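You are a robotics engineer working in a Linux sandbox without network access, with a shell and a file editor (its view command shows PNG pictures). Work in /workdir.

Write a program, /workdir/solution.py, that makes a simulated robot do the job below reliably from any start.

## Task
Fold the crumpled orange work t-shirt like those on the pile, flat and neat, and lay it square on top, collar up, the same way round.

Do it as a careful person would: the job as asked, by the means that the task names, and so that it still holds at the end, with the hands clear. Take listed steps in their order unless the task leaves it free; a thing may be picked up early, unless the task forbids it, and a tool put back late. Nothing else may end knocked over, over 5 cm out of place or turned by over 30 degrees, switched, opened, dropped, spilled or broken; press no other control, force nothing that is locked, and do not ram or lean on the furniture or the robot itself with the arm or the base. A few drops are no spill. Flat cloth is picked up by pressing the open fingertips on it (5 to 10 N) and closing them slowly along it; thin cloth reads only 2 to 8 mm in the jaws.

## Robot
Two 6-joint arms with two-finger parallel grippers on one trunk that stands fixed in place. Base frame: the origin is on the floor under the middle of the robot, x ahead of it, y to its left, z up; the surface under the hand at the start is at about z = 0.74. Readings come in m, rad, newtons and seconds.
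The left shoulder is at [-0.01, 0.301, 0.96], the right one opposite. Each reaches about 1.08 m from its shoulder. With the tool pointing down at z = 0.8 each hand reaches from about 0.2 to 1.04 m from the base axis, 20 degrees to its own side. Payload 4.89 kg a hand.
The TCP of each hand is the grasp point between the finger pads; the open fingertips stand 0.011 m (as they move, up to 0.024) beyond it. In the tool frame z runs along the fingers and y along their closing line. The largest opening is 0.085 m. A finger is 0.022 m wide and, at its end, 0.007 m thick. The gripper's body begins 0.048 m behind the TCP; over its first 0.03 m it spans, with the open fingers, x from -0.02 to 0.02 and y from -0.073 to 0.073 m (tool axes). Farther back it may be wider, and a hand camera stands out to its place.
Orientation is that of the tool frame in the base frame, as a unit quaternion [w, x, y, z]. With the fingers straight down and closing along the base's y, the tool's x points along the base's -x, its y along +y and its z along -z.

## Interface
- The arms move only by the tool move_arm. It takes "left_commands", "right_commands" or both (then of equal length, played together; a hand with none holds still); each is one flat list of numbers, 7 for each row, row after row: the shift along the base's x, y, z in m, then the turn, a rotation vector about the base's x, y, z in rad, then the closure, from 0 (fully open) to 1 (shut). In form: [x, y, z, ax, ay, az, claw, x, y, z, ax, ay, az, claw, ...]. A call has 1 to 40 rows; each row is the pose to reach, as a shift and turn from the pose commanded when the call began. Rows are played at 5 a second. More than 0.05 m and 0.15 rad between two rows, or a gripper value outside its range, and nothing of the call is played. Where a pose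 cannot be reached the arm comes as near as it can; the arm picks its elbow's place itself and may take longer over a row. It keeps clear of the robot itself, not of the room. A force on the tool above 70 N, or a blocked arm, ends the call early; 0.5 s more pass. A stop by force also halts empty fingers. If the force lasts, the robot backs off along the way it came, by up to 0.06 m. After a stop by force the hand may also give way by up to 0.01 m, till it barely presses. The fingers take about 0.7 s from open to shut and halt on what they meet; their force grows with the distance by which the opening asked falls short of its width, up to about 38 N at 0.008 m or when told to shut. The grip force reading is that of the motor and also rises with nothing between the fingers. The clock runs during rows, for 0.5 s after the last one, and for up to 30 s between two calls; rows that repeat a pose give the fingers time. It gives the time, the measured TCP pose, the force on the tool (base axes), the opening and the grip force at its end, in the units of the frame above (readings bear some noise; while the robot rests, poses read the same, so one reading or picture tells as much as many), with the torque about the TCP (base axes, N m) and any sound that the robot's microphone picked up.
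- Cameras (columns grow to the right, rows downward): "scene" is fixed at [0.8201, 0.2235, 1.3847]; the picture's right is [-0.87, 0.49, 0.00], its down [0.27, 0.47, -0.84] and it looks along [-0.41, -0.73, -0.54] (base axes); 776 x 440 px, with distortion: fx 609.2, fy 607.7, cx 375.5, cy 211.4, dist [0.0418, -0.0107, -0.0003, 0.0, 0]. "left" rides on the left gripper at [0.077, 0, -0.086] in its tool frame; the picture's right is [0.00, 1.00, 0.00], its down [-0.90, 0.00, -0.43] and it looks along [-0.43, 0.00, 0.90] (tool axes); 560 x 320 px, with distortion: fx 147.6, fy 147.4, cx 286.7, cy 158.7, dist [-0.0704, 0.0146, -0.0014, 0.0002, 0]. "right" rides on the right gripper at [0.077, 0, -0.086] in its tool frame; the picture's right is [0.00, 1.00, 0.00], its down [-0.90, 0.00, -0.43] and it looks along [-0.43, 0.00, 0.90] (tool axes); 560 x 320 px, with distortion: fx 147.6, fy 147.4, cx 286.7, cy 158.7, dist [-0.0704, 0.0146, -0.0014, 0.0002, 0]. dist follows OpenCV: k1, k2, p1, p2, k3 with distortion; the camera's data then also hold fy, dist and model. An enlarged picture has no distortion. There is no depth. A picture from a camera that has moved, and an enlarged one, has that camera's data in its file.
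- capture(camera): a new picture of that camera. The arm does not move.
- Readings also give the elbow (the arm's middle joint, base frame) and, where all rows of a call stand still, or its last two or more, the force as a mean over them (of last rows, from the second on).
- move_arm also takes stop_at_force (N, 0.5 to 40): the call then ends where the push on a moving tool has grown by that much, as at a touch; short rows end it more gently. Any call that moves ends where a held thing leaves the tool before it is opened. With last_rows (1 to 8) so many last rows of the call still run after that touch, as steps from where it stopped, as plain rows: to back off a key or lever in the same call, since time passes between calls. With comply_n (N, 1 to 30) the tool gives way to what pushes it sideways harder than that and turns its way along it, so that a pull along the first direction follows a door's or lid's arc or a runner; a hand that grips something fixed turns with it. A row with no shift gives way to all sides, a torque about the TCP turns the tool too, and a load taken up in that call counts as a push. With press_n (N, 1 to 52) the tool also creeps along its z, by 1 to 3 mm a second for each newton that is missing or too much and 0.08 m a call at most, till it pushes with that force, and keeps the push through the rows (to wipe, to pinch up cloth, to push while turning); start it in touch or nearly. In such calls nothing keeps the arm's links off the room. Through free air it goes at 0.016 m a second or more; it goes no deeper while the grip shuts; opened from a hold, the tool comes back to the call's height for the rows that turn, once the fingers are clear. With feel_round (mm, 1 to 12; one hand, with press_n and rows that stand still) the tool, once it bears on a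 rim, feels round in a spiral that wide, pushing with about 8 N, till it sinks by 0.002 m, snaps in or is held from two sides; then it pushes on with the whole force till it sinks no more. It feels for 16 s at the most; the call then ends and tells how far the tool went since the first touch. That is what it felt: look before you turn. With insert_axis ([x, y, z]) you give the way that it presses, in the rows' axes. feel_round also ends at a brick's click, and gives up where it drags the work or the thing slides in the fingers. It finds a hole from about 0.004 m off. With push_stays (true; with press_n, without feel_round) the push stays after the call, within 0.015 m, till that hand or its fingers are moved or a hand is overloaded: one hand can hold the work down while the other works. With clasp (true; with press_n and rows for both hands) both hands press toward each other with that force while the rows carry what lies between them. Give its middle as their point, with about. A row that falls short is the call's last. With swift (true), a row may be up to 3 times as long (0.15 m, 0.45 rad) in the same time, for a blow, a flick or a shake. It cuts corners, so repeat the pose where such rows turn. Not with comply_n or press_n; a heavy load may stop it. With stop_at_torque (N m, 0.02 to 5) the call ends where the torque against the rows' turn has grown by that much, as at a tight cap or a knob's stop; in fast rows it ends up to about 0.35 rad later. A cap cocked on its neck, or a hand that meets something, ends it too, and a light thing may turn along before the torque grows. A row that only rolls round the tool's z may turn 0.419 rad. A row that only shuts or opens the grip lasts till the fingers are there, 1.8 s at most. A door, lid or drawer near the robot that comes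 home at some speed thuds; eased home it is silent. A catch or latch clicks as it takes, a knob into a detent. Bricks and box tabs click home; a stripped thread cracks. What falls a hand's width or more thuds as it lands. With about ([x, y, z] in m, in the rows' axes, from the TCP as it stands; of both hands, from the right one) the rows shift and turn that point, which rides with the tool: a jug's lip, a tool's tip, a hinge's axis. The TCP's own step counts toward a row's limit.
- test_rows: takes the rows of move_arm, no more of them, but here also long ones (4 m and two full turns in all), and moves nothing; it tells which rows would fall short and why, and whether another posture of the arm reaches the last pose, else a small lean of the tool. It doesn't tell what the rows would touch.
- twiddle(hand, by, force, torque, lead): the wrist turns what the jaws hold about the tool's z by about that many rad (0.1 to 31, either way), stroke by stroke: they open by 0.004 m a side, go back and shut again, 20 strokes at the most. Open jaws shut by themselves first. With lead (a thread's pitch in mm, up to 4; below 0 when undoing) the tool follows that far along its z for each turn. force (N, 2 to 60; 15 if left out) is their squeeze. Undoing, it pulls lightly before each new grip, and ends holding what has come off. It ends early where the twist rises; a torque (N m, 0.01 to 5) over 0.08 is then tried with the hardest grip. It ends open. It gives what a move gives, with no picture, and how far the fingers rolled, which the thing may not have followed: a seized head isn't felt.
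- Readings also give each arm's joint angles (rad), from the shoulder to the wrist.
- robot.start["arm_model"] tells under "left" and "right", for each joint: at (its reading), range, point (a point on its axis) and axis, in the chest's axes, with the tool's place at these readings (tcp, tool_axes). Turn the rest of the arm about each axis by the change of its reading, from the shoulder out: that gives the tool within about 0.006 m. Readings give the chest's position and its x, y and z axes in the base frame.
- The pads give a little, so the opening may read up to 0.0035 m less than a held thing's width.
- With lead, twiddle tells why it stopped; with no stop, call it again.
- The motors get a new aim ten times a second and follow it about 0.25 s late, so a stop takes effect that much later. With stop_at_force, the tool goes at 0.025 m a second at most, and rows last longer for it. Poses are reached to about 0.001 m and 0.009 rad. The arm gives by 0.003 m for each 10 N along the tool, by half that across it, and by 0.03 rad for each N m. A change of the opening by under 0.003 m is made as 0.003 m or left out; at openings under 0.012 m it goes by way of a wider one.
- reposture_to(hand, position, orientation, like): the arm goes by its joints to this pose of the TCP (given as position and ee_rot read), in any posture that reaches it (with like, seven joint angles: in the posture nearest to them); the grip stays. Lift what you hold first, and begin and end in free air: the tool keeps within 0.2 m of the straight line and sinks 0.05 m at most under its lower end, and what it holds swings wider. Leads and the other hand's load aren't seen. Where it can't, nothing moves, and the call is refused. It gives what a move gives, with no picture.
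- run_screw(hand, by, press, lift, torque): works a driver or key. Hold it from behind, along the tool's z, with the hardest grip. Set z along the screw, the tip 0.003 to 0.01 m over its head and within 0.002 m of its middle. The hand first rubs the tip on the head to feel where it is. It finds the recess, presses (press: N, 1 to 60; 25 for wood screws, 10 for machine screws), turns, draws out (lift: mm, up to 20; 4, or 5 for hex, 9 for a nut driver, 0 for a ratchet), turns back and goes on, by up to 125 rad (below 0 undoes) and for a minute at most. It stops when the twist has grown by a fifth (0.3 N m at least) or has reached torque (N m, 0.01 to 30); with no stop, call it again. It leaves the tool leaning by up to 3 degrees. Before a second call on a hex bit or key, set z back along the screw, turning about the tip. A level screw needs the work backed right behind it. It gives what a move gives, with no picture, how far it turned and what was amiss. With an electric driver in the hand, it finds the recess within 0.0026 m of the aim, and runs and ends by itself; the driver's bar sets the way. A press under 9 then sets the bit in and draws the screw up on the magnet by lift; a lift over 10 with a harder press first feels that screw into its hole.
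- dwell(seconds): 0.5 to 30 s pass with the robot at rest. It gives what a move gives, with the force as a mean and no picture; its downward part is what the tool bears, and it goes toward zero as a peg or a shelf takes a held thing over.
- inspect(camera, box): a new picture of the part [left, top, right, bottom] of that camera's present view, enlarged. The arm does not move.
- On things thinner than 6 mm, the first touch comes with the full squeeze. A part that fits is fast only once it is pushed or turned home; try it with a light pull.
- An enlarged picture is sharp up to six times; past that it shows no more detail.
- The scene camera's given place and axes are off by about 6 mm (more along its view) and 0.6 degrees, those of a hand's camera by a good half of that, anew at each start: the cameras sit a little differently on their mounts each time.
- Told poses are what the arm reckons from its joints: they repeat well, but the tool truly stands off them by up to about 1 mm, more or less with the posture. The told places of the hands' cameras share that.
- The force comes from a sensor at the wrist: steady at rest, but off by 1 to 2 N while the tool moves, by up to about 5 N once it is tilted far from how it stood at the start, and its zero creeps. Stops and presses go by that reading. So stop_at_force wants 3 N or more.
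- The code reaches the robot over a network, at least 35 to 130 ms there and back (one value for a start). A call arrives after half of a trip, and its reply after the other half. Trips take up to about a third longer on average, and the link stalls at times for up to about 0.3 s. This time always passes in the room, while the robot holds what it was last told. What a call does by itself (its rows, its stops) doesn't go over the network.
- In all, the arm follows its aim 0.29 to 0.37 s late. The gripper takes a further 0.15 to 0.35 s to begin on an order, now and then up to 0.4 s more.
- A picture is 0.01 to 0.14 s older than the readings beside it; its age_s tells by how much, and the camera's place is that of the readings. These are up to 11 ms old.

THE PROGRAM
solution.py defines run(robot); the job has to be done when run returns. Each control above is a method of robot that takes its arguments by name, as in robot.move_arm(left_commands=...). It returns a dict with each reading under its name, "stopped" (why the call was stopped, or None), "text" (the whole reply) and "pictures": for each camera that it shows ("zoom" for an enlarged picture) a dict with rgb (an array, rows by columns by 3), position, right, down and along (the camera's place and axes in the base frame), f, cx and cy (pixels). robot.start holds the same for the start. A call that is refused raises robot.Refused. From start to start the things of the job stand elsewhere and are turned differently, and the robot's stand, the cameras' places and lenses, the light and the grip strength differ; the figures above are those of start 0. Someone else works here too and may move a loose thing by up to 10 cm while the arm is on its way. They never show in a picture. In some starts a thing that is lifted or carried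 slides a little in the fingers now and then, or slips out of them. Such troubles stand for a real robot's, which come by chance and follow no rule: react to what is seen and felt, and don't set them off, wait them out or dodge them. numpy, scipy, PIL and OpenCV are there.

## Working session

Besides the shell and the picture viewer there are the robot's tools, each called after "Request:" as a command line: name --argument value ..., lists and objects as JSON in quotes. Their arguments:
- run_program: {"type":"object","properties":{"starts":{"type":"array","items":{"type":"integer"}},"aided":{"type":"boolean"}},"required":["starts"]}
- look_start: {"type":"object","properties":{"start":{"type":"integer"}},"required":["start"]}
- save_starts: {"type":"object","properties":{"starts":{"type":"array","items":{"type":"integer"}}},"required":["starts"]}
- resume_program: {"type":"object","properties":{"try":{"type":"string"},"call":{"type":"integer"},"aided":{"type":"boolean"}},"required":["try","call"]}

Start 0 reads:
clock: 0.0
left_position: [0.5601, -0.0267, 1.0321]
left_ee_rot: [-0.001, 0.0, 1.0, 0.0]
left_ft_force: [0.0, 0.0, 0.0]
left_ft_torque: [0.0, 0.0, 0.0]
left_gripper_width: 0.0852
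left_finger_force: 0.0
left_joint angles: [0.527, 0.417, 0.0, 1.344, 1.759, 1.571, 0.527]
left_elbow: [0.205, 0.327, 1.349]
right_position: [0.37, -0.5739, 1.0285]
right_ee_rot: [0.0, 0.0, 1.0, -0.001]
right_ft_force: [0.0, 0.0, 0.0]
right_ft_torque: [0.0, 0.0, 0.0]
right_gripper_width: 0.0852
right_finger_force: 0.1
right_joint angles: [-0.857, -0.396, 0.0, 2.178, 1.782, 1.573, -0.859]
right_elbow: [-0.042, -0.291, 1.3519]
chest position: [-0.0001, -0.0001, 0.96]
chest axes: [[1.0, -0.0002, 0.0], [0.0002, 1.0, 0.0], [0.0, 0.0, 1.0]]
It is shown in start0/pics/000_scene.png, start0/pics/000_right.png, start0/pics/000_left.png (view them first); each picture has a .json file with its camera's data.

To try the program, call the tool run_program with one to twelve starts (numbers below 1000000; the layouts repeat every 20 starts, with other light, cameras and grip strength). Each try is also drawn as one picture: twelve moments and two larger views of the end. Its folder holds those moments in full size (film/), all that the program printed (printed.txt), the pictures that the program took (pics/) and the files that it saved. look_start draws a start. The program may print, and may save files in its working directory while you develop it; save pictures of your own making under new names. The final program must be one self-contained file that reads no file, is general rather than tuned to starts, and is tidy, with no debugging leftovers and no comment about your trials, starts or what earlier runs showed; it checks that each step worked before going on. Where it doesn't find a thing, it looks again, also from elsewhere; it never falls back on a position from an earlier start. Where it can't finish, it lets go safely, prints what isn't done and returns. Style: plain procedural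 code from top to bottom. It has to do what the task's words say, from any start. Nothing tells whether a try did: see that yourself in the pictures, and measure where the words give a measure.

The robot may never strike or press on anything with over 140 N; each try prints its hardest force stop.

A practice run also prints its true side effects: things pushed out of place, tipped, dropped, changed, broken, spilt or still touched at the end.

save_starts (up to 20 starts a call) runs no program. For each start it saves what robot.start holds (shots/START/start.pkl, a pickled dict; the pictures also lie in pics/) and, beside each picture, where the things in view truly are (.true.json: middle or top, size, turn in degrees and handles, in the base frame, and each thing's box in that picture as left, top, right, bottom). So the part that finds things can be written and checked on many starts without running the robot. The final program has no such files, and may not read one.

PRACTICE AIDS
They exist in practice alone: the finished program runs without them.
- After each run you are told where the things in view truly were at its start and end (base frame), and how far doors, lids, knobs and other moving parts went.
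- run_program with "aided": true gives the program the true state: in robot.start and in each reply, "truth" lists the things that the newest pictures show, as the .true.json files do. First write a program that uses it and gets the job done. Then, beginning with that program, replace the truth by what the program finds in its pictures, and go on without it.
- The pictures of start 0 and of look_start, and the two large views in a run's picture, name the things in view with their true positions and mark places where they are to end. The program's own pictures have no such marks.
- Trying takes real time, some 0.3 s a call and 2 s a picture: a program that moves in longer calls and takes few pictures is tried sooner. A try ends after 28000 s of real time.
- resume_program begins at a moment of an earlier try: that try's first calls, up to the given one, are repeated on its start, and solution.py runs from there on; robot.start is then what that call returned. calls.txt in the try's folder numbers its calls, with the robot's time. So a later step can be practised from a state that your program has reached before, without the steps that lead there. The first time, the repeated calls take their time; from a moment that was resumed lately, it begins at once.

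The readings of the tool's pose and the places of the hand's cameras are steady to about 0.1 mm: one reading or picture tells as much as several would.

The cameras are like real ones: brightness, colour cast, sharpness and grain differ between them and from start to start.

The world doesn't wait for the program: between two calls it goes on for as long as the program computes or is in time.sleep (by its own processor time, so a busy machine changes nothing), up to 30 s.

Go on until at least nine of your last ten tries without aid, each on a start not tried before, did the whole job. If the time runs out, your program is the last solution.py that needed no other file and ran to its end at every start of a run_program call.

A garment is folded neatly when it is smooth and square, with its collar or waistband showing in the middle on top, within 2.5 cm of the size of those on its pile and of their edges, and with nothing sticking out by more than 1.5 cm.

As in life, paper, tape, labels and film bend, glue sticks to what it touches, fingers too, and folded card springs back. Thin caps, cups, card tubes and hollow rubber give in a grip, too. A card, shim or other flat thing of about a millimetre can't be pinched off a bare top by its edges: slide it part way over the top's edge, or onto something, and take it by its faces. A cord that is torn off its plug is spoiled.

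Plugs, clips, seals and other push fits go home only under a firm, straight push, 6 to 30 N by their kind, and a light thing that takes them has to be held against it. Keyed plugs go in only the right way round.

```bash
cd /workdir; ls -laR . | head -50; cat start0/pics/*.json; nproc; free -g; python3 -c "import sys, numpy, scipy, cv2; print(sys.version, numpy.__version__, scipy.__version__, cv2.__version__)"; pip list 2>/dev/null
```

```text
.:
total 16
drwxr-xr-x  4 agent agent 4096 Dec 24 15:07 .
drwxr-xr-x 22 root  root  4096 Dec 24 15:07 ..
drwxr-xr-x  2 agent agent 4096 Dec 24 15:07 pics
drwxr-xr-x  3 agent agent 4096 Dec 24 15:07 start0

./pics:
total 8
drwxr-xr-x 2 agent agent 4096 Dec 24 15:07 .
drwxr-xr-x 4 agent agent 4096 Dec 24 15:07 ..

./start0:
total 12
drwxr-xr-x 3 agent agent 4096 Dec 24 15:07 .
drwxr-xr-x 4 agent agent 4096 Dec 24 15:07 ..
drwxr-xr-x 2 agent agent 4096 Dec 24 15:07 pics

./start0/pics:
total 848
drwxr-xr-x 2 agent agent   4096 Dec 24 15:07 .
drwxr-xr-x 3 agent agent   4096 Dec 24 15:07 ..
-rw-r--r-- 1 agent agent    273 Jan  1  1970 000_left.json
-rw-r--r-- 1 agent agent 208665 Jan  1  1970 000_left.png
-rw-r--r-- 1 agent agent    276 Jan  1  1970 000_right.json
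-rw-r--r-- 1 agent agent 212148 Jan  1  1970 000_right.png
-rw-r--r-- 1 agent agent    274 Jan  1  1970 000_scene.json
-rw-r--r-- 1 agent agent 424043 Jan  1  1970 000_scene.png
{"position": [0.4827, -0.0269, 1.1177], "right": [0.0016, 1.0, 0.0011], "down": [0.903, -0.0019, 0.4296], "along": [0.4296, 0.0004, -0.903], "f": 147.6, "cx": 286.7, "cy": 158.7, "fy": 147.4, "dist": [-0.0704, 0.0146, -0.0014, 0.0002, 0], "model": "radial", "age_s": 0.069}{"position": [0.2925, -0.5743, 1.1144], "right": [0.0002, 1.0, -0.0012], "down": [0.9022, 0.0003, 0.4312], "along": [0.4312, -0.0011, -0.9022], "f": 147.6, "cx": 286.7, "cy": 158.7, "fy": 147.4, "dist": [-0.0704, 0.0146, -0.0014, 0.0002, 0], "model": "radial", "age_s": 0.088}{"position": [0.8201, 0.2235, 1.3847], "right": [-0.8705, 0.4922, 0.0], "down": [0.2661, 0.4706, -0.8413], "along": [-0.4141, -0.7323, -0.5406], "f": 609.2, "cx": 375.5, "cy": 211.4, "fy": 607.7, "dist": [0.0418, -0.0107, -0.0003, 0.0, 0], "model": "radial", "age_s": 0.089}2
               total        used        free      shared  buff/cache   available
Mem:               3           0           3           0           0           3
Swap:              0           0           0
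3.13.15 (main, Aug  5 2026, 12:25:43) [GCC 15.3.0] 2.3.5 1.16.1 4.12.0
```

View /workdir/start0/pics/000_scene.png

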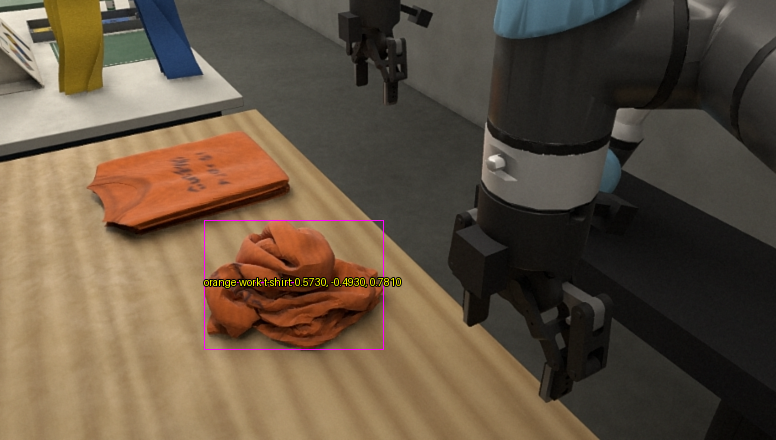

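View /workdir/start0/pics/000_left.png

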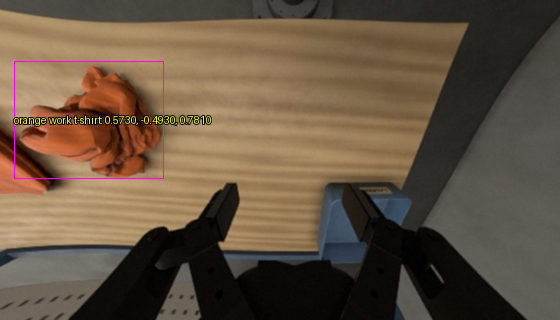

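View /workdir/start0/pics/000_right.png

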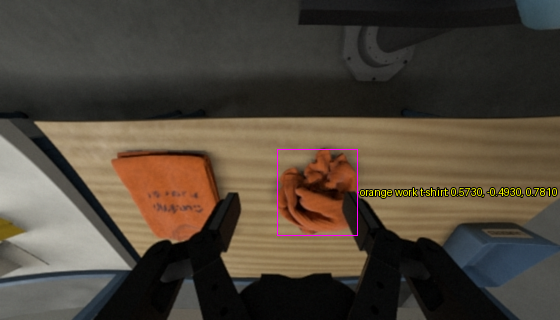

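Request:
save_starts --starts '[0,1,2,3,4,5,6,7,8,9,10,11,12,13,14,15,16,17,18,19]'

```text
shots/0: start.pkl, pics/000_scene.true.json, pics/000_right.true.json, pics/000_left.true.json
shots/1: start.pkl, pics/000_scene.true.json, pics/000_right.true.json, pics/000_left.true.json
shots/2: start.pkl, pics/000_scene.true.json, pics/000_right.true.json, pics/000_left.true.json
shots/3: start.pkl, pics/000_scene.true.json, pics/000_right.true.json, pics/000_left.true.json
shots/4: start.pkl, pics/000_scene.true.json, pics/000_right.true.json, pics/000_left.true.json
shots/5: start.pkl, pics/000_scene.true.json, pics/000_right.true.json, pics/000_left.true.json
shots/6: start.pkl, pics/000_scene.true.json, pics/000_right.true.json, pics/000_left.true.json
shots/7: start.pkl, pics/000_scene.true.json, pics/000_right.true.json, pics/000_left.true.json
shots/8: start.pkl, pics/000_scene.true.json, pics/000_right.true.json, pics/000_left.true.json
shots/9: start.pkl, pics/000_scene.true.json, pics/000_right.true.json, pics/000_left.true.json
shots/10: start.pkl, pics/000_scene.true.json, pics/000_right.true.json, pics/000_left.true.json
shots/11: start.pkl, pics/000_scene.true.json, pics/000_right.true.json, pics/000_left.true.json
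shots/12: start.pkl, pics/000_scene.true.json, pics/000_right.true.json, pics/000_left.true.json
shots/13: start.pkl, pics/000_scene.true.json, pics/000_right.true.json, pics/000_left.true.json
shots/14: start.pkl, pics/000_scene.true.json, pics/000_right.true.json, pics/000_left.true.json
shots/15: start.pkl, pics/000_scene.true.json, pics/000_right.true.json, pics/000_left.true.json
shots/16: start.pkl, pics/000_scene.true.json, pics/000_right.true.json, pics/000_left.true.json
shots/17: start.pkl, pics/000_scene.true.json, pics/000_right.true.json, pics/000_left.true.json
shots/18: start.pkl, pics/000_scene.true.json, pics/000_right.true.json, pics/000_left.true.json
shots/19: start.pkl, pics/000_scene.true.json, pics/000_right.true.json, pics/000_left.true.json
```

Request:
look_start --start 1

```text
clock: 0.0
left_position: [0.4928, 0.3764, 1.0337]
left_ee_rot: [0.0, 0.0, 1.0, 0.0]
left_ft_force: [0.0, 0.0, 0.0]
left_ft_torque: [0.0, 0.0, 0.0]
left_gripper_width: 0.0853
left_finger_force: 0.0
left_joint angles: [-0.213, -0.152, 0.0, 1.991, 1.841, 1.571, -0.215]
left_elbow: [-0.0011, 0.3998, 1.38]
right_position: [0.4742, -0.0205, 1.1181]
right_ee_rot: [-0.001, 0.0, 1.0, 0.001]
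right_ft_force: [0.0, 0.0, 0.0]
right_ft_torque: [0.0, 0.0, 0.0]
right_gripper_width: 0.0853
right_finger_force: 0.0
right_joint angles: [0.532, 0.161, 0.0, 1.459, 1.62, 1.569, 0.531]
right_elbow: [0.115, -0.3789, 1.379]
chest position: [0.0001, -0.0, 0.9601]
chest axes: [[1.0, -0.0002, 0.0], [0.0002, 1.0, 0.0], [0.0, 0.0, 1.0]]
pictures: runs/002_start1/pics/000_scene.png, runs/002_start1/pics/000_right.png, runs/002_start1/pics/000_left.png
```

```bash
cd /workdir; ls shots/0 shots/0/pics; cat shots/0/pics/*.true.json; echo; python3 -c "
import pickle, numpy as np
s=pickle.load(open('shots/0/start.pkl','rb'))
for k,v in s.items():
    if k=='pictures':
        for c,p in v.items(): print(c,{a:(b if a!='rgb' else b.shape) for a,b in p.items()})
    else: print(k,v)
"
python3 -c "
import pickle, numpy as np, json
from PIL import Image
for i in range(20):
    s=pickle.load(open(f'shots/{i}/start.pkl','rb'))
    print(i, s['left_position'], s['right_position'], s['pictures']['scene']['position'], s['pictures']['scene']['along'], json.load(open(f'shots/{i}/pics/000_scene.true.json')))
for k in range(4):
    W=Image.new('RGB',(776+560*2,440*5))
    for j in range(5):
        i=k*5+j
        s=pickle.load(open(f'shots/{i}/start.pkl','rb'))
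        W.paste(Image.fromarray(s['pictures']['scene']['rgb']),(0,440*j))
        W.paste(Image.fromarray(s['pictures']['left']['rgb']),(776,440*j))
        W.paste(Image.fromarray(s['pictures']['right']['rgb']),(776+560,440*j))
    W.save(f'pics/starts{k}.png')
"
```

```text
shots/0:
pics
start.pkl

shots/0/pics:
000_left.json
000_left.png
000_left.true.json
000_right.json
000_right.png
000_right.true.json
000_scene.json
000_scene.png
000_scene.true.json
{"time_s": 0.0, "things": [{"name": "orange work t-shirt", "centre": [0.573, -0.493, 0.781], "corners": [[0.713, -0.477, 0.742], [0.563, -0.373, 0.748], [0.429, -0.469, 0.752], [0.573, -0.607, 0.769]], "top_z": 0.881, "own_corners": [[0.433, -0.467, 0.742], [0.571, -0.475, 0.741], [0.497, -0.58, 0.743], [0.494, -0.423, 0.741]], "lies_open": 0.13, "neck": [0.713, -0.484, 0.749], "box": [14, 61, 163, 178]}]}{"time_s": 0.0, "things": [{"name": "orange work t-shirt", "centre": [0.573, -0.493, 0.781], "corners": [[0.713, -0.477, 0.742], [0.563, -0.373, 0.748], [0.429, -0.469, 0.752], [0.573, -0.607, 0.769]], "top_z": 0.881, "own_corners": [[0.433, -0.467, 0.742], [0.571, -0.475, 0.741], [0.497, -0.58, 0.743], [0.494, -0.423, 0.741]], "lies_open": 0.13, "neck": [0.713, -0.484, 0.749], "box": [277, 149, 357, 235]}]}{"time_s": 0.0, "things": [{"name": "orange work t-shirt", "centre": [0.573, -0.493, 0.781], "corners": [[0.713, -0.477, 0.742], [0.563, -0.373, 0.748], [0.429, -0.469, 0.752], [0.573, -0.607, 0.769]], "top_z": 0.881, "own_corners": [[0.433, -0.467, 0.742], [0.571, -0.475, 0.741], [0.497, -0.58, 0.743], [0.494, -0.423, 0.741]], "lies_open": 0.13, "neck": [0.713, -0.484, 0.749], "box": [204, 220, 383, 349]}]}
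stopped None
text clock: 0.0
left_position: [0.5601, -0.0267, 1.0321]
left_ee_rot: [-0.001, 0.0, 1.0, 0.0]
left_ft_force: [0.0, 0.0, 0.0]
left_ft_torque: [0.0, 0.0, 0.0]
left_gripper_width: 0.0852
left_finger_force: 0.0
left_joint angles: [0.527, 0.417, 0.0, 1.344, 1.759, 1.571, 0.527]
left_elbow: [0.205, 0.327, 1.349]
right_position: [0.37, -0.5739, 1.0285]
right_ee_rot: [0.0, 0.0, 1.0, -0.001]
right_ft_force: [0.0, 0.0, 0.0]
right_ft_torque: [0.0, 0.0, 0.0]
right_gripper_width: 0.0852
right_finger_force: 0.1
right_joint angles: [-0.857, -0.396, 0.0, 2.178, 1.782, 1.573, -0.859]
right_elbow: [-0.042, -0.291, 1.3519]
chest position: [-0.0001, -0.0001, 0.96]
chest axes: [[1.0, -0.0002, 0.0], [0.0002, 1.0, 0.0], [0.0, 0.0, 1.0]]
clock 0.0
left_position [0.5601, -0.0267, 1.0321]
left_ee_rot [-0.001, 0.0, 1.0, 0.0]
left_ft_force [0.0, 0.0, 0.0]
left_ft_torque [0.0, 0.0, 0.0]
left_gripper_width 0.0852
left_finger_force 0.0
left_joint angles [0.527, 0.417, 0.0, 1.344, 1.759, 1.571, 0.527]
left_elbow [0.205, 0.327, 1.349]
right_position [0.37, -0.5739, 1.0285]
right_ee_rot [0.0, 0.0, 1.0, -0.001]
right_ft_force [0.0, 0.0, 0.0]
right_ft_torque [0.0, 0.0, 0.0]
right_gripper_width 0.0852
right_finger_force 0.1
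right_joint angles [-0.857, -0.396, 0.0, 2.178, 1.782, 1.573, -0.859]
right_elbow [-0.042, -0.291, 1.3519]
chest position [-0.0001, -0.0001, 0.96]
chest axes [[1.0, -0.0002, 0.0], [0.0002, 1.0, 0.0], [0.0, 0.0, 1.0]]
scene {'position': array([0.8201, 0.2235, 1.3847]), 'right': array([-0.8705,  0.4922,  0.    ]), 'down': array([ 0.2661,  0.4706, -0.8413]), 'along': array([-0.4141, -0.7323, -0.5406]), 'f': 609.2, 'cx': 375.5, 'cy': 211.4, 'fy': 607.7, 'dist': array([ 0.0418, -0.0107, -0.0003,  0.    ,  0.    ]), 'model': 'radial', 'age_s': 0.089, 'rgb': (440, 776, 3)}
right {'position': array([ 0.2925, -0.5743,  1.1144]), 'right': array([ 2.0e-04,  1.0e+00, -1.2e-03]), 'down': array([9.022e-01, 3.000e-04, 4.312e-01]), 'along': array([ 0.4312, -0.0011, -0.9022]), 'f': 147.6, 'cx': 286.7, 'cy': 158.7, 'fy': 147.4, 'dist': array([-0.0704,  0.0146, -0.0014,  0.0002,  0.    ]), 'model': 'radial', 'age_s': 0.088, 'rgb': (320, 560, 3)}
left {'position': array([ 0.4827, -0.0269,  1.1177]), 'right': array([0.0016, 1.    , 0.0011]), 'down': array([ 0.903 , -0.0019,  0.4296]), 'along': array([ 4.296e-01,  4.000e-04, -9.030e-01]), 'f': 147.6, 'cx': 286.7, 'cy': 158.7, 'fy': 147.4, 'dist': array([-0.0704,  0.0146, -0.0014,  0.0002,  0.    ]), 'model': 'radial', 'age_s': 0.069, 'rgb': (320, 560, 3)}
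arm_model {'left': {'at': [0.52744, 0.41731, 0.0, 1.34355, 1.75894, 1.57027, 0.52726], 'range': [[-2.96706, 2.96706], [-1.65806, 1.95477], [0.0, 0.0], [0.03491, 2.86234], [-1.15192, 4.76475], [-2.96706, 2.96706], [-3.05433, 3.05433]], 'point': [[0.06, 0.42, 0.0], [-0.0095, 0.3008, 0.0], [-0.0095, 0.3008, 0.0], [0.2053, 0.3272, 0.3885], [0.538, 0.1335, 0.3144], [0.474, 0.0237, 0.3144], [0.5603, -0.0266, 0.2143]], 'axis': [[0.0, 0.0, -1.0], [0.5033, 0.8641, 0.0], [0.0, 0.0, 0.0], [0.5033, 0.8641, 0.0], [-0.5033, -0.8641, 0.0], [0.8641, -0.5033, -0.0019], [0.0019, -0.0005, 1.0]], 'slides': [False, False, False, False, False, False, False], 'tcp': [0.56, -0.0265, 0.0722], 'tool_axes': [[-1.0, 0.0002, 0.0019], [0.0002, 1.0, 0.0005], [-0.0019, 0.0005, -1.0]]}, 'right': {'at': [-0.85713, -0.39689, 0.0, 2.178, 1.78268, 1.57167, -0.858], 'range': [[-2.96706, 2.96706], [-1.65806, 1.95477], [0.0, 0.0], [0.03491, 2.86234], [-1.15192, 4.76475], [-2.96706, 2.96706], [-3.05433, 3.05433]], 'point': [[0.06, -0.42, 0.0], [0.1643, -0.3297, 0.0], [0.1643, -0.3297, 0.0], [-0.0423, -0.2912, 0.3919], [0.2087, -0.581, 0.3101], [0.3047, -0.4979, 0.3101], [0.3702, -0.5737, 0.2103]], 'axis': [[0.0, 0.0, 1.0], [0.756, 0.6546, 0.0], [0.0, 0.0, 0.0], [0.756, 0.6546, 0.0], [-0.756, -0.6546, 0.0], [-0.6546, 0.756, -0.0016], [0.0004, -0.0019, -1.0]], 'slides': [False, False, False, False, False, False, False], 'tcp': [0.3702, -0.5739, 0.0682], 'tool_axes': [[-1.0, -0.0008, -0.0004], [-0.0008, 1.0, -0.0019], [0.0004, -0.0019, -1.0]]}}
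0 [0.5601, -0.0267, 1.0321] [0.37, -0.5739, 1.0285] [0.8201 0.2235 1.3847] [-0.4141 -0.7323 -0.5406] {'time_s': 0.0, 'things': [{'name': 'orange work t-shirt', 'centre': [0.573, -0.493, 0.781], 'corners': [[0.713, -0.477, 0.742], [0.563, -0.373, 0.748], [0.429, -0.469, 0.752], [0.573, -0.607, 0.769]], 'top_z': 0.881, 'own_corners': [[0.433, -0.467, 0.742], [0.571, -0.475, 0.741], [0.497, -0.58, 0.743], [0.494, -0.423, 0.741]], 'lies_open': 0.13, 'neck': [0.713, -0.484, 0.749], 'box': [204, 220, 383, 349]}]}
1 [0.4928, 0.3764, 1.0337] [0.4742, -0.0205, 1.1181] [0.8518 0.4721 1.449 ] [-0.5837 -0.4345 -0.6859] {'time_s': 0.0, 'things': [{'name': 'orange work t-shirt', 'centre': [0.497, 0.231, 0.781], 'corners': [[0.638, 0.243, 0.742], [0.503, 0.351, 0.751], [0.354, 0.259, 0.753], [0.494, 0.117, 0.77]], 'top_z': 0.881, 'own_corners': [[0.357, 0.261, 0.742], [0.495, 0.249, 0.741], [0.419, 0.146, 0.743], [0.42, 0.303, 0.741]], 'lies_open': 0.13, 'neck': [0.637, 0.236, 0.749], 'box': [302, 302, 496, 443]}, {'name': 'folded orange t-shirt', 'centre': [0.57, -0.274, 0.769], 'size': [0.286, 0.372, 0.02], 'yaw': -89.0, 'tilt': 0, 'foot_top_z': [0.76, 0.779], 'box': [-36, 147, 241, 341]}]}
2 [0.6193, 0.2135, 1.0339] [0.5309, -0.1802, 1.0628] [ 0.9934 -0.1081  1.4335] [-0.6719  0.1898 -0.7159] {'time_s': 0.0, 'things': [{'name': 'orange work t-shirt', 'centre': [0.621, 0.05, 0.781], 'corners': [[0.762, 0.042, 0.742], [0.632, 0.169, 0.748], [0.484, 0.098, 0.752], [0.603, -0.062, 0.769]], 'top_z': 0.881, 'own_corners': [[0.488, 0.1, 0.742], [0.622, 0.069, 0.741], [0.532, -0.023, 0.743], [0.556, 0.132, 0.741]], 'lies_open': 0.13, 'neck': [0.761, 0.035, 0.749], 'box': [318, 267, 507, 443]}, {'name': 'folded orange t-shirt', 'centre': [0.67, -0.474, 0.769], 'size': [0.286, 0.372, 0.02], 'yaw':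 -89.0, 'tilt': 0, 'foot_top_z': [0.76, 0.779], 'box': [-37, 344, 79, 446]}]}
3 [0.5582, 0.0491, 1.0661] [0.6448, -0.4025, 1.0966] [ 0.13   -0.7647  1.3805] [ 0.4513  0.7569 -0.4728] {'time_s': 0.0, 'things': [{'name': 'orange work t-shirt', 'centre': [0.454, -0.062, 0.781], 'corners': [[0.591, -0.094, 0.742], [0.497, 0.05, 0.751], [0.326, 0.009, 0.752], [0.416, -0.169, 0.769]], 'top_z': 0.881, 'own_corners': [[0.33, 0.01, 0.742], [0.458, -0.044, 0.741], [0.353, -0.118, 0.743], [0.403, 0.03, 0.741]], 'lies_open': 0.13, 'neck': [0.589, -0.101, 0.749], 'box': [227, 244, 404, 386]}, {'name': 'folded orange t-shirt', 'centre': [0.47, -0.574, 0.769], 'size': [0.286, 0.372, 0.02], 'yaw': -89.0, 'tilt': 0, 'foot_top_z': [0.76, 0.779]}, {'name': 'folded orange t-shirt', 'centre': [0.476, -0.582, 0.749], 'size': [0.286, 0.372, 0.02], 'yaw': -91.0, 'tilt': 0, 'foot_top_z': [0.736, 0.762]}]}
4 [0.4592, 0.5172, 1.1018] [0.5593, 0.0317, 1.0735] [0.8393 0.4561 1.5463] [-0.6098 -0.2938 -0.7361] {'time_s': 0.0, 'things': [{'name': 'orange work t-shirt', 'centre': [0.47, 0.252, 0.781], 'corners': [[0.605, 0.292, 0.742], [0.452, 0.371, 0.751], [0.324, 0.251, 0.752], [0.49, 0.14, 0.769]], 'top_z': 0.881, 'own_corners': [[0.327, 0.253, 0.742], [0.465, 0.27, 0.741], [0.411, 0.153, 0.743], [0.38, 0.307, 0.741]], 'lies_open': 0.13, 'neck': [0.606, 0.285, 0.749], 'box': [279, 292, 444, 443]}, {'name': 'folded orange t-shirt', 'centre': [0.47, -0.274, 0.769], 'size': [0.286, 0.372, 0.02], 'yaw': -89.0, 'tilt': 0, 'foot_top_z': [0.76, 0.779], 'box': [-36, 171, 204, 346]}]}
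5 [0.6085, 0.4186, 1.0507] [0.5558, -0.068, 1.0846] [ 0.291  -0.2701  1.5726] [ 0.2268  0.6057 -0.7627] {'time_s': 0.0, 'things': [{'name': 'orange work t-shirt', 'centre': [0.405, 0.129, 0.781], 'corners': [[0.535, 0.184, 0.742], [0.374, 0.245, 0.751], [0.26, 0.111, 0.752], [0.431, 0.018, 0.771]], 'top_z': 0.881, 'own_corners': [[0.263, 0.114, 0.742], [0.398, 0.146, 0.741], [0.357, 0.024, 0.743], [0.31, 0.174, 0.741]], 'lies_open': 0.13, 'neck': [0.537, 0.178, 0.749], 'box': [247, 280, 429, 443]}, {'name': 'folded orange t-shirt', 'centre': [0.47, -0.374, 0.769], 'size': [0.286, 0.372, 0.02], 'yaw': -89.0, 'tilt': 0, 'foot_top_z': [0.76, 0.779]}]}
6 [0.5127, 0.2271, 1.0952] [0.5679, -0.1812, 1.0915] [ 0.8597 -0.135   1.5156] [-0.6286  0.2634 -0.7318] {'time_s': 0.0, 'things': [{'name': 'orange work t-shirt', 'centre': [0.478, 0.052, 0.781], 'corners': [[0.615, 0.021, 0.742], [0.508, 0.168, 0.748], [0.35, 0.122, 0.752], [0.441, -0.056, 0.769]], 'top_z': 0.881, 'own_corners': [[0.354, 0.123, 0.742], [0.482, 0.07, 0.741], [0.378, -0.005, 0.743], [0.426, 0.144, 0.741]], 'lies_open': 0.13, 'neck': [0.613, 0.015, 0.749], 'box': [306, 281, 481, 443]}, {'name': 'folded orange t-shirt', 'centre': [0.47, -0.474, 0.769], 'size': [0.286, 0.372, 0.02], 'yaw': -89.0, 'tilt': 0, 'foot_top_z': [0.76, 0.779], 'box': [-37, 361, 83, 446]}]}
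7 [0.5613, 0.3434, 1.0535] [0.5215, -0.2054, 1.0984] [0.8421 0.4383 1.476 ] [-0.5032 -0.5243 -0.687 ] {'time_s': 0.0, 'things': [{'name': 'orange work t-shirt', 'centre': [0.494, 0.105, 0.781], 'corners': [[0.634, 0.084, 0.742], [0.516, 0.223, 0.748], [0.361, 0.166, 0.752], [0.465, -0.005, 0.769]], 'top_z': 0.881, 'own_corners': [[0.365, 0.167, 0.742], [0.497, 0.123, 0.741], [0.398, 0.041, 0.743], [0.436, 0.193, 0.741]], 'lies_open': 0.13, 'neck': [0.632, 0.077, 0.749], 'box': [294, 276, 490, 436]}, {'name': 'folded orange t-shirt', 'centre': [0.52, -0.424, 0.769], 'size': [0.286, 0.372, 0.02], 'yaw': -89.0, 'tilt': 0, 'foot_top_z': [0.76, 0.779], 'box': [59, 111, 293, 259]}, {'name': 'folded orange t-shirt', 'centre': [0.526, -0.432, 0.749], 'size': [0.286, 0.372, 0.02], 'yaw': -91.0, 'tilt': 0, 'foot_top_z': [0.736, 0.762], 'box': [65, 174, 294, 263]}]}
8 [0.5408, 0.3095, 1.0563] [0.5464, -0.1238, 1.0692] [0.8754 0.5986 1.3115] [-0.4837 -0.6918 -0.5361] {'time_s': 0.0, 'things': [{'name': 'orange work t-shirt', 'centre': [0.718, 0.117, 0.781], 'corners': [[0.859, 0.119, 0.742], [0.72, 0.237, 0.748], [0.577, 0.155, 0.752], [0.707, 0.004, 0.769]], 'top_z': 0.881, 'own_corners': [[0.581, 0.157, 0.742], [0.717, 0.136, 0.741], [0.634, 0.038, 0.743], [0.646, 0.194, 0.741]], 'lies_open': 0.13, 'neck': [0.858, 0.112, 0.749], 'box': [128, 301, 384, 444]}, {'name': 'folded orange t-shirt', 'centre': [0.67, -0.374, 0.769], 'size': [0.286, 0.372, 0.02], 'yaw': -89.0, 'tilt': 0, 'foot_top_z': [0.76, 0.779], 'box': [38, 143, 283, 267]}, {'name': 'folded orange t-shirt', 'centre': [0.676, -0.382, 0.749], 'size': [0.286, 0.372, 0.02], 'yaw': -91.0, 'tilt': 0, 'foot_top_z': [0.736, 0.762], 'box': [45, 202, 285, 274]}]}
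9 [0.626, 0.33, 1.1163] [0.524, -0.1985, 1.0667] [ 0.8541 -0.3623  1.5074] [-0.4274  0.5697 -0.702 ] {'time_s': 0.0, 'things': [{'name': 'orange work t-shirt', 'centre': [0.664, 0.062, 0.781], 'corners': [[0.799, 0.021, 0.742], [0.714, 0.171, 0.751], [0.541, 0.142, 0.752], [0.619, -0.042, 0.769]], 'top_z': 0.881, 'own_corners': [[0.545, 0.142, 0.742], [0.669, 0.08, 0.741], [0.559, 0.013, 0.743], [0.619, 0.158, 0.741]], 'lies_open': 0.13, 'neck': [0.796, 0.015, 0.749], 'box': [370, 286, 530, 443]}, {'name': 'folded orange t-shirt', 'centre': [0.67, -0.474, 0.769], 'size': [0.286, 0.372, 0.02], 'yaw': -89.0, 'tilt': 0, 'foot_top_z': [0.76, 0.779]}, {'name': 'folded orange t-shirt', 'centre': [0.676, -0.482, 0.749], 'size': [0.286, 0.372, 0.02], 'yaw': -91.0, 'tilt': 0, 'foot_top_z': [0.736, 0.762]}]}
10 [0.6014, 0.3087, 1.0848] [0.5321, -0.1759, 1.0518] [ 1.0732 -0.3452  1.3663] [-0.6554  0.4895 -0.5752] {'time_s': 0.0, 'things': [{'name': 'orange work t-shirt', 'centre': [0.703, -0.022, 0.781], 'corners': [[0.844, -0.017, 0.742], [0.715, 0.098, 0.751], [0.561, 0.013, 0.752], [0.687, -0.135, 0.771]], 'top_z': 0.881, 'own_corners': [[0.565, 0.015, 0.742], [0.702, -0.004, 0.741], [0.62, -0.103, 0.743], [0.63, 0.054, 0.741]], 'lies_open': 0.13, 'neck': [0.843, -0.024, 0.749], 'box': [310, 285, 492, 443]}]}
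11 [0.5335, 0.1719, 1.0411] [0.5268, -0.1914, 1.0622] [0.8846 0.1438 1.4419] [-0.6376 -0.2524 -0.7278] {'time_s': 0.0, 'things': [{'name': 'orange work t-shirt', 'centre': [0.579, -0.058, 0.781], 'corners': [[0.72, -0.053, 0.742], [0.591, 0.062, 0.751], [0.437, -0.023, 0.752], [0.563, -0.171, 0.771]], 'top_z': 0.881, 'own_corners': [[0.441, -0.021, 0.742], [0.578, -0.039, 0.741], [0.497, -0.139, 0.743], [0.506, 0.018, 0.741]], 'lies_open': 0.13, 'neck': [0.719, -0.06, 0.749], 'box': [218, 296, 418, 443]}, {'name': 'folded orange t-shirt', 'centre': [0.57, -0.474, 0.769], 'size': [0.286, 0.372, 0.02], 'yaw': -89.0, 'tilt': 0, 'foot_top_z': [0.76, 0.779], 'box': [-37, 164, 189, 411]}, {'name': 'folded orange t-shirt', 'centre': [0.576, -0.482, 0.749], 'size': [0.286, 0.372, 0.02], 'yaw': -91.0, 'tilt': 0, 'foot_top_z': [0.736, 0.762], 'box': [-29, 213, 193, 413]}]}
12 [0.5578, 0.0563, 1.0388] [0.4624, -0.3979, 1.0628] [0.8695 0.1449 1.4321] [-0.5943 -0.4586 -0.6607] {'time_s': 0.0, 'things': [{'name': 'orange work t-shirt', 'centre': [0.558, -0.267, 0.781], 'corners': [[0.698, -0.248, 0.742], [0.558, -0.147, 0.751], [0.414, -0.246, 0.752], [0.561, -0.381, 0.769]], 'top_z': 0.881, 'own_corners': [[0.417, -0.244, 0.742], [0.556, -0.249, 0.741], [0.485, -0.356, 0.743], [0.478, -0.199, 0.741]], 'lies_open': 0.13, 'neck': [0.698, -0.255, 0.749], 'box': [186, 272, 381, 441]}, {'name': 'folded orange t-shirt', 'centre': [0.57, -0.674, 0.769], 'size': [0.286, 0.372, 0.02], 'yaw': -89.0, 'tilt': 0, 'foot_top_z': [0.76, 0.779], 'box': [-36, 144, 230, 318]}, {'name': 'folded orange t-shirt', 'centre': [0.576, -0.682, 0.749], 'size': [0.286, 0.372, 0.02], 'yaw': -91.0, 'tilt': 0, 'foot_top_z': [0.736, 0.762], 'box': [-32, 204, 232, 322]}]}
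13 [0.6492, 0.4448, 1.0784] [0.6122, -0.145, 1.0472] [ 0.935  -0.2135  1.5136] [-0.49    0.4893 -0.7214] {'time_s': 0.0, 'things': [{'name': 'orange work t-shirt', 'centre': [0.547, 0.16, 0.781], 'corners': [[0.68, 0.116, 0.742], [0.588, 0.273, 0.748], [0.426, 0.243, 0.752], [0.499, 0.057, 0.769]], 'top_z': 0.881, 'own_corners': [[0.43, 0.243, 0.742], [0.552, 0.178, 0.741], [0.441, 0.113, 0.743], [0.504, 0.257, 0.741]], 'lies_open': 0.13, 'neck': [0.677, 0.109, 0.749], 'box': [289, 231, 442, 385]}, {'name': 'folded orange t-shirt', 'centre': [0.57, -0.374, 0.769], 'size': [0.286, 0.372, 0.02], 'yaw': -89.0, 'tilt': 0, 'foot_top_z': [0.76, 0.779], 'box': [2, 414, 82, 446]}, {'name': 'folded orange t-shirt', 'centre': [0.576, -0.382, 0.749], 'size': [0.286, 0.372, 0.02], 'yaw': -91.0, 'tilt': 0, 'foot_top_z': [0.736, 0.762], 'box': [63, 420, 77, 438]}]}
14 [0.5626, 0.3288, 1.0694] [0.5308, -0.1801, 1.0588] [0.9058 0.347  1.4935] [-0.5865 -0.3751 -0.7179] {'time_s': 0.0, 'things': [{'name': 'orange work t-shirt', 'centre': [0.548, 0.072, 0.781], 'corners': [[0.687, 0.099, 0.742], [0.542, 0.192, 0.751], [0.403, 0.085, 0.752], [0.55, -0.042, 0.771]], 'top_z': 0.881, 'own_corners': [[0.406, 0.087, 0.742], [0.545, 0.09, 0.741], [0.48, -0.021, 0.743], [0.465, 0.135, 0.741]], 'lies_open': 0.13, 'neck': [0.687, 0.092, 0.749], 'box': [268, 278, 443, 443]}, {'name': 'folded orange t-shirt', 'centre': [0.62, -0.424, 0.769], 'size': [0.286, 0.372, 0.02], 'yaw': -89.0, 'tilt': 0, 'foot_top_z': [0.76, 0.779], 'box': [-36, 149, 202, 347]}, {'name': 'folded orange t-shirt', 'centre': [0.626, -0.432, 0.749], 'size': [0.286, 0.372, 0.02], 'yaw': -91.0, 'tilt': 0, 'foot_top_z': [0.736, 0.762], 'box': [-2, 206, 204, 348]}]}
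15 [0.5825, 0.1813, 1.0825] [0.6277, -0.284, 1.0174] [0.9074 0.4551 1.2961] [-0.4935 -0.7109 -0.501 ] {'time_s': 0.0, 'things': [{'name': 'orange work t-shirt', 'centre': [0.619, -0.033, 0.781], 'corners': [[0.755, 0.004, 0.742], [0.591, 0.084, 0.748], [0.473, -0.031, 0.753], [0.637, -0.145, 0.769]], 'top_z': 0.881, 'own_corners': [[0.476, -0.029, 0.742], [0.614, -0.015, 0.741], [0.557, -0.131, 0.743], [0.53, 0.024, 0.741]], 'lies_open': 0.13, 'neck': [0.756, -0.003, 0.749], 'box': [243, 271, 456, 440]}, {'name': 'folded orange t-shirt', 'centre': [0.67, -0.474, 0.769], 'size': [0.286, 0.372, 0.02], 'yaw': -89.0, 'tilt': 0, 'foot_top_z': [0.76, 0.779], 'box': [58, 161, 309, 285]}, {'name': 'folded orange t-shirt', 'centre': [0.676, -0.482, 0.749], 'size': [0.286, 0.372, 0.02], 'yaw': -91.0, 'tilt': 0, 'foot_top_z': [0.736, 0.762], 'box': [65, 221, 309, 293]}]}
16 [0.5914, 0.2879, 1.0706] [0.6043, -0.2715, 1.0798] [ 0.9651 -0.0505  1.5507] [-0.6606  0.0808 -0.7464] {'time_s': 0.0, 'things': [{'name': 'orange work t-shirt', 'centre': [0.499, -0.054, 0.781], 'corners': [[0.629, 0.001, 0.742], [0.468, 0.062, 0.751], [0.354, -0.071, 0.752], [0.532, -0.163, 0.769]], 'top_z': 0.881, 'own_corners': [[0.357, -0.068, 0.742], [0.492, -0.037, 0.741], [0.451, -0.159, 0.743], [0.404, -0.009, 0.741]], 'lies_open': 0.13, 'neck': [0.631, -0.006, 0.749], 'box': [260, 259, 417, 420]}, {'name': 'folded orange t-shirt', 'centre': [0.57, -0.474, 0.769], 'size': [0.286, 0.372, 0.02], 'yaw': -89.0, 'tilt': 0, 'foot_top_z': [0.76, 0.779], 'box': [-37, 289, 146, 446]}, {'name': 'folded orange t-shirt', 'centre': [0.576, -0.482, 0.749], 'size': [0.286, 0.372, 0.02], 'yaw': -91.0, 'tilt': 0, 'foot_top_z': [0.736, 0.762], 'box': [131, 298, 150, 416]}]}
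17 [0.6163, 0.268, 1.0794] [0.5987, -0.3123, 1.0969] [1.0958 0.2239 1.4306] [-0.7086 -0.3001 -0.6386] {'time_s': 0.0, 'things': [{'name': 'orange work t-shirt', 'centre': [0.646, 0.049, 0.781], 'corners': [[0.786, 0.065, 0.742], [0.636, 0.169, 0.748], [0.502, 0.073, 0.753], [0.647, -0.065, 0.769]], 'top_z': 0.881, 'own_corners': [[0.506, 0.075, 0.742], [0.644, 0.067, 0.741], [0.571, -0.038, 0.743], [0.567, 0.118, 0.741]], 'lies_open': 0.13, 'neck': [0.786, 0.058, 0.749], 'box': [300, 284, 478, 443]}, {'name': 'folded orange t-shirt', 'centre': [0.67, -0.474, 0.769], 'size': [0.286, 0.372, 0.02], 'yaw': -89.0, 'tilt': 0, 'foot_top_z': [0.76, 0.779], 'box': [-36, 172, 202, 367]}, {'name': 'folded orange t-shirt', 'centre': [0.676, -0.482, 0.749], 'size': [0.286, 0.372, 0.02], 'yaw': -91.0, 'tilt': 0, 'foot_top_z': [0.736, 0.762], 'box': [-36, 216, 205, 371]}]}
18 [0.6317, 0.2474, 1.1091] [0.5669, -0.2027, 1.0645] [ 1.0062 -0.048   1.481 ] [-0.7684  0.1382 -0.6248] {'time_s': 0.0, 'things': [{'name': 'orange work t-shirt', 'centre': [0.386, -0.004, 0.781], 'corners': [[0.518, -0.054, 0.742], [0.432, 0.106, 0.748], [0.269, 0.083, 0.752], [0.335, -0.106, 0.769]], 'top_z': 0.881, 'own_corners': [[0.273, 0.083, 0.742], [0.393, 0.013, 0.741], [0.279, -0.048, 0.743], [0.348, 0.093, 0.741]], 'lies_open': 0.13, 'neck': [0.515, -0.061, 0.749], 'box': [254, 260, 409, 413]}, {'name': 'folded orange t-shirt', 'centre': [0.47, -0.474, 0.769], 'size': [0.286, 0.372, 0.02], 'yaw': -89.0, 'tilt': 0, 'foot_top_z': [0.76, 0.779], 'box': [-37, 306, 104, 446]}, {'name': 'folded orange t-shirt', 'centre': [0.476, -0.482, 0.749], 'size': [0.286, 0.372, 0.02], 'yaw': -91.0, 'tilt': 0, 'foot_top_z': [0.736, 0.762], 'box': [83, 315, 108, 433]}]}
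19 [0.5599, 0.0274, 1.0713] [0.4871, -0.481, 1.0565] [0.9938 0.0296 1.5545] [-0.558  -0.267  -0.7857] {'time_s': 0.0, 'things': [{'name': 'orange work t-shirt', 'centre': [0.764, -0.24, 0.781], 'corners': [[0.903, -0.215, 0.742], [0.759, -0.12, 0.751], [0.619, -0.225, 0.752], [0.773, -0.353, 0.769]], 'top_z': 0.881, 'own_corners': [[0.622, -0.223, 0.742], [0.761, -0.222, 0.741], [0.695, -0.332, 0.743], [0.681, -0.176, 0.741]], 'lies_open': 0.13, 'neck': [0.904, -0.222, 0.749], 'box': [178, 305, 358, 444]}, {'name': 'folded orange t-shirt', 'centre': [0.72, -0.724, 0.769], 'size': [0.286, 0.372, 0.02], 'yaw': -89.0, 'tilt': 0, 'foot_top_z': [0.76, 0.779], 'box': [-36, 134, 152, 348]}]}
```

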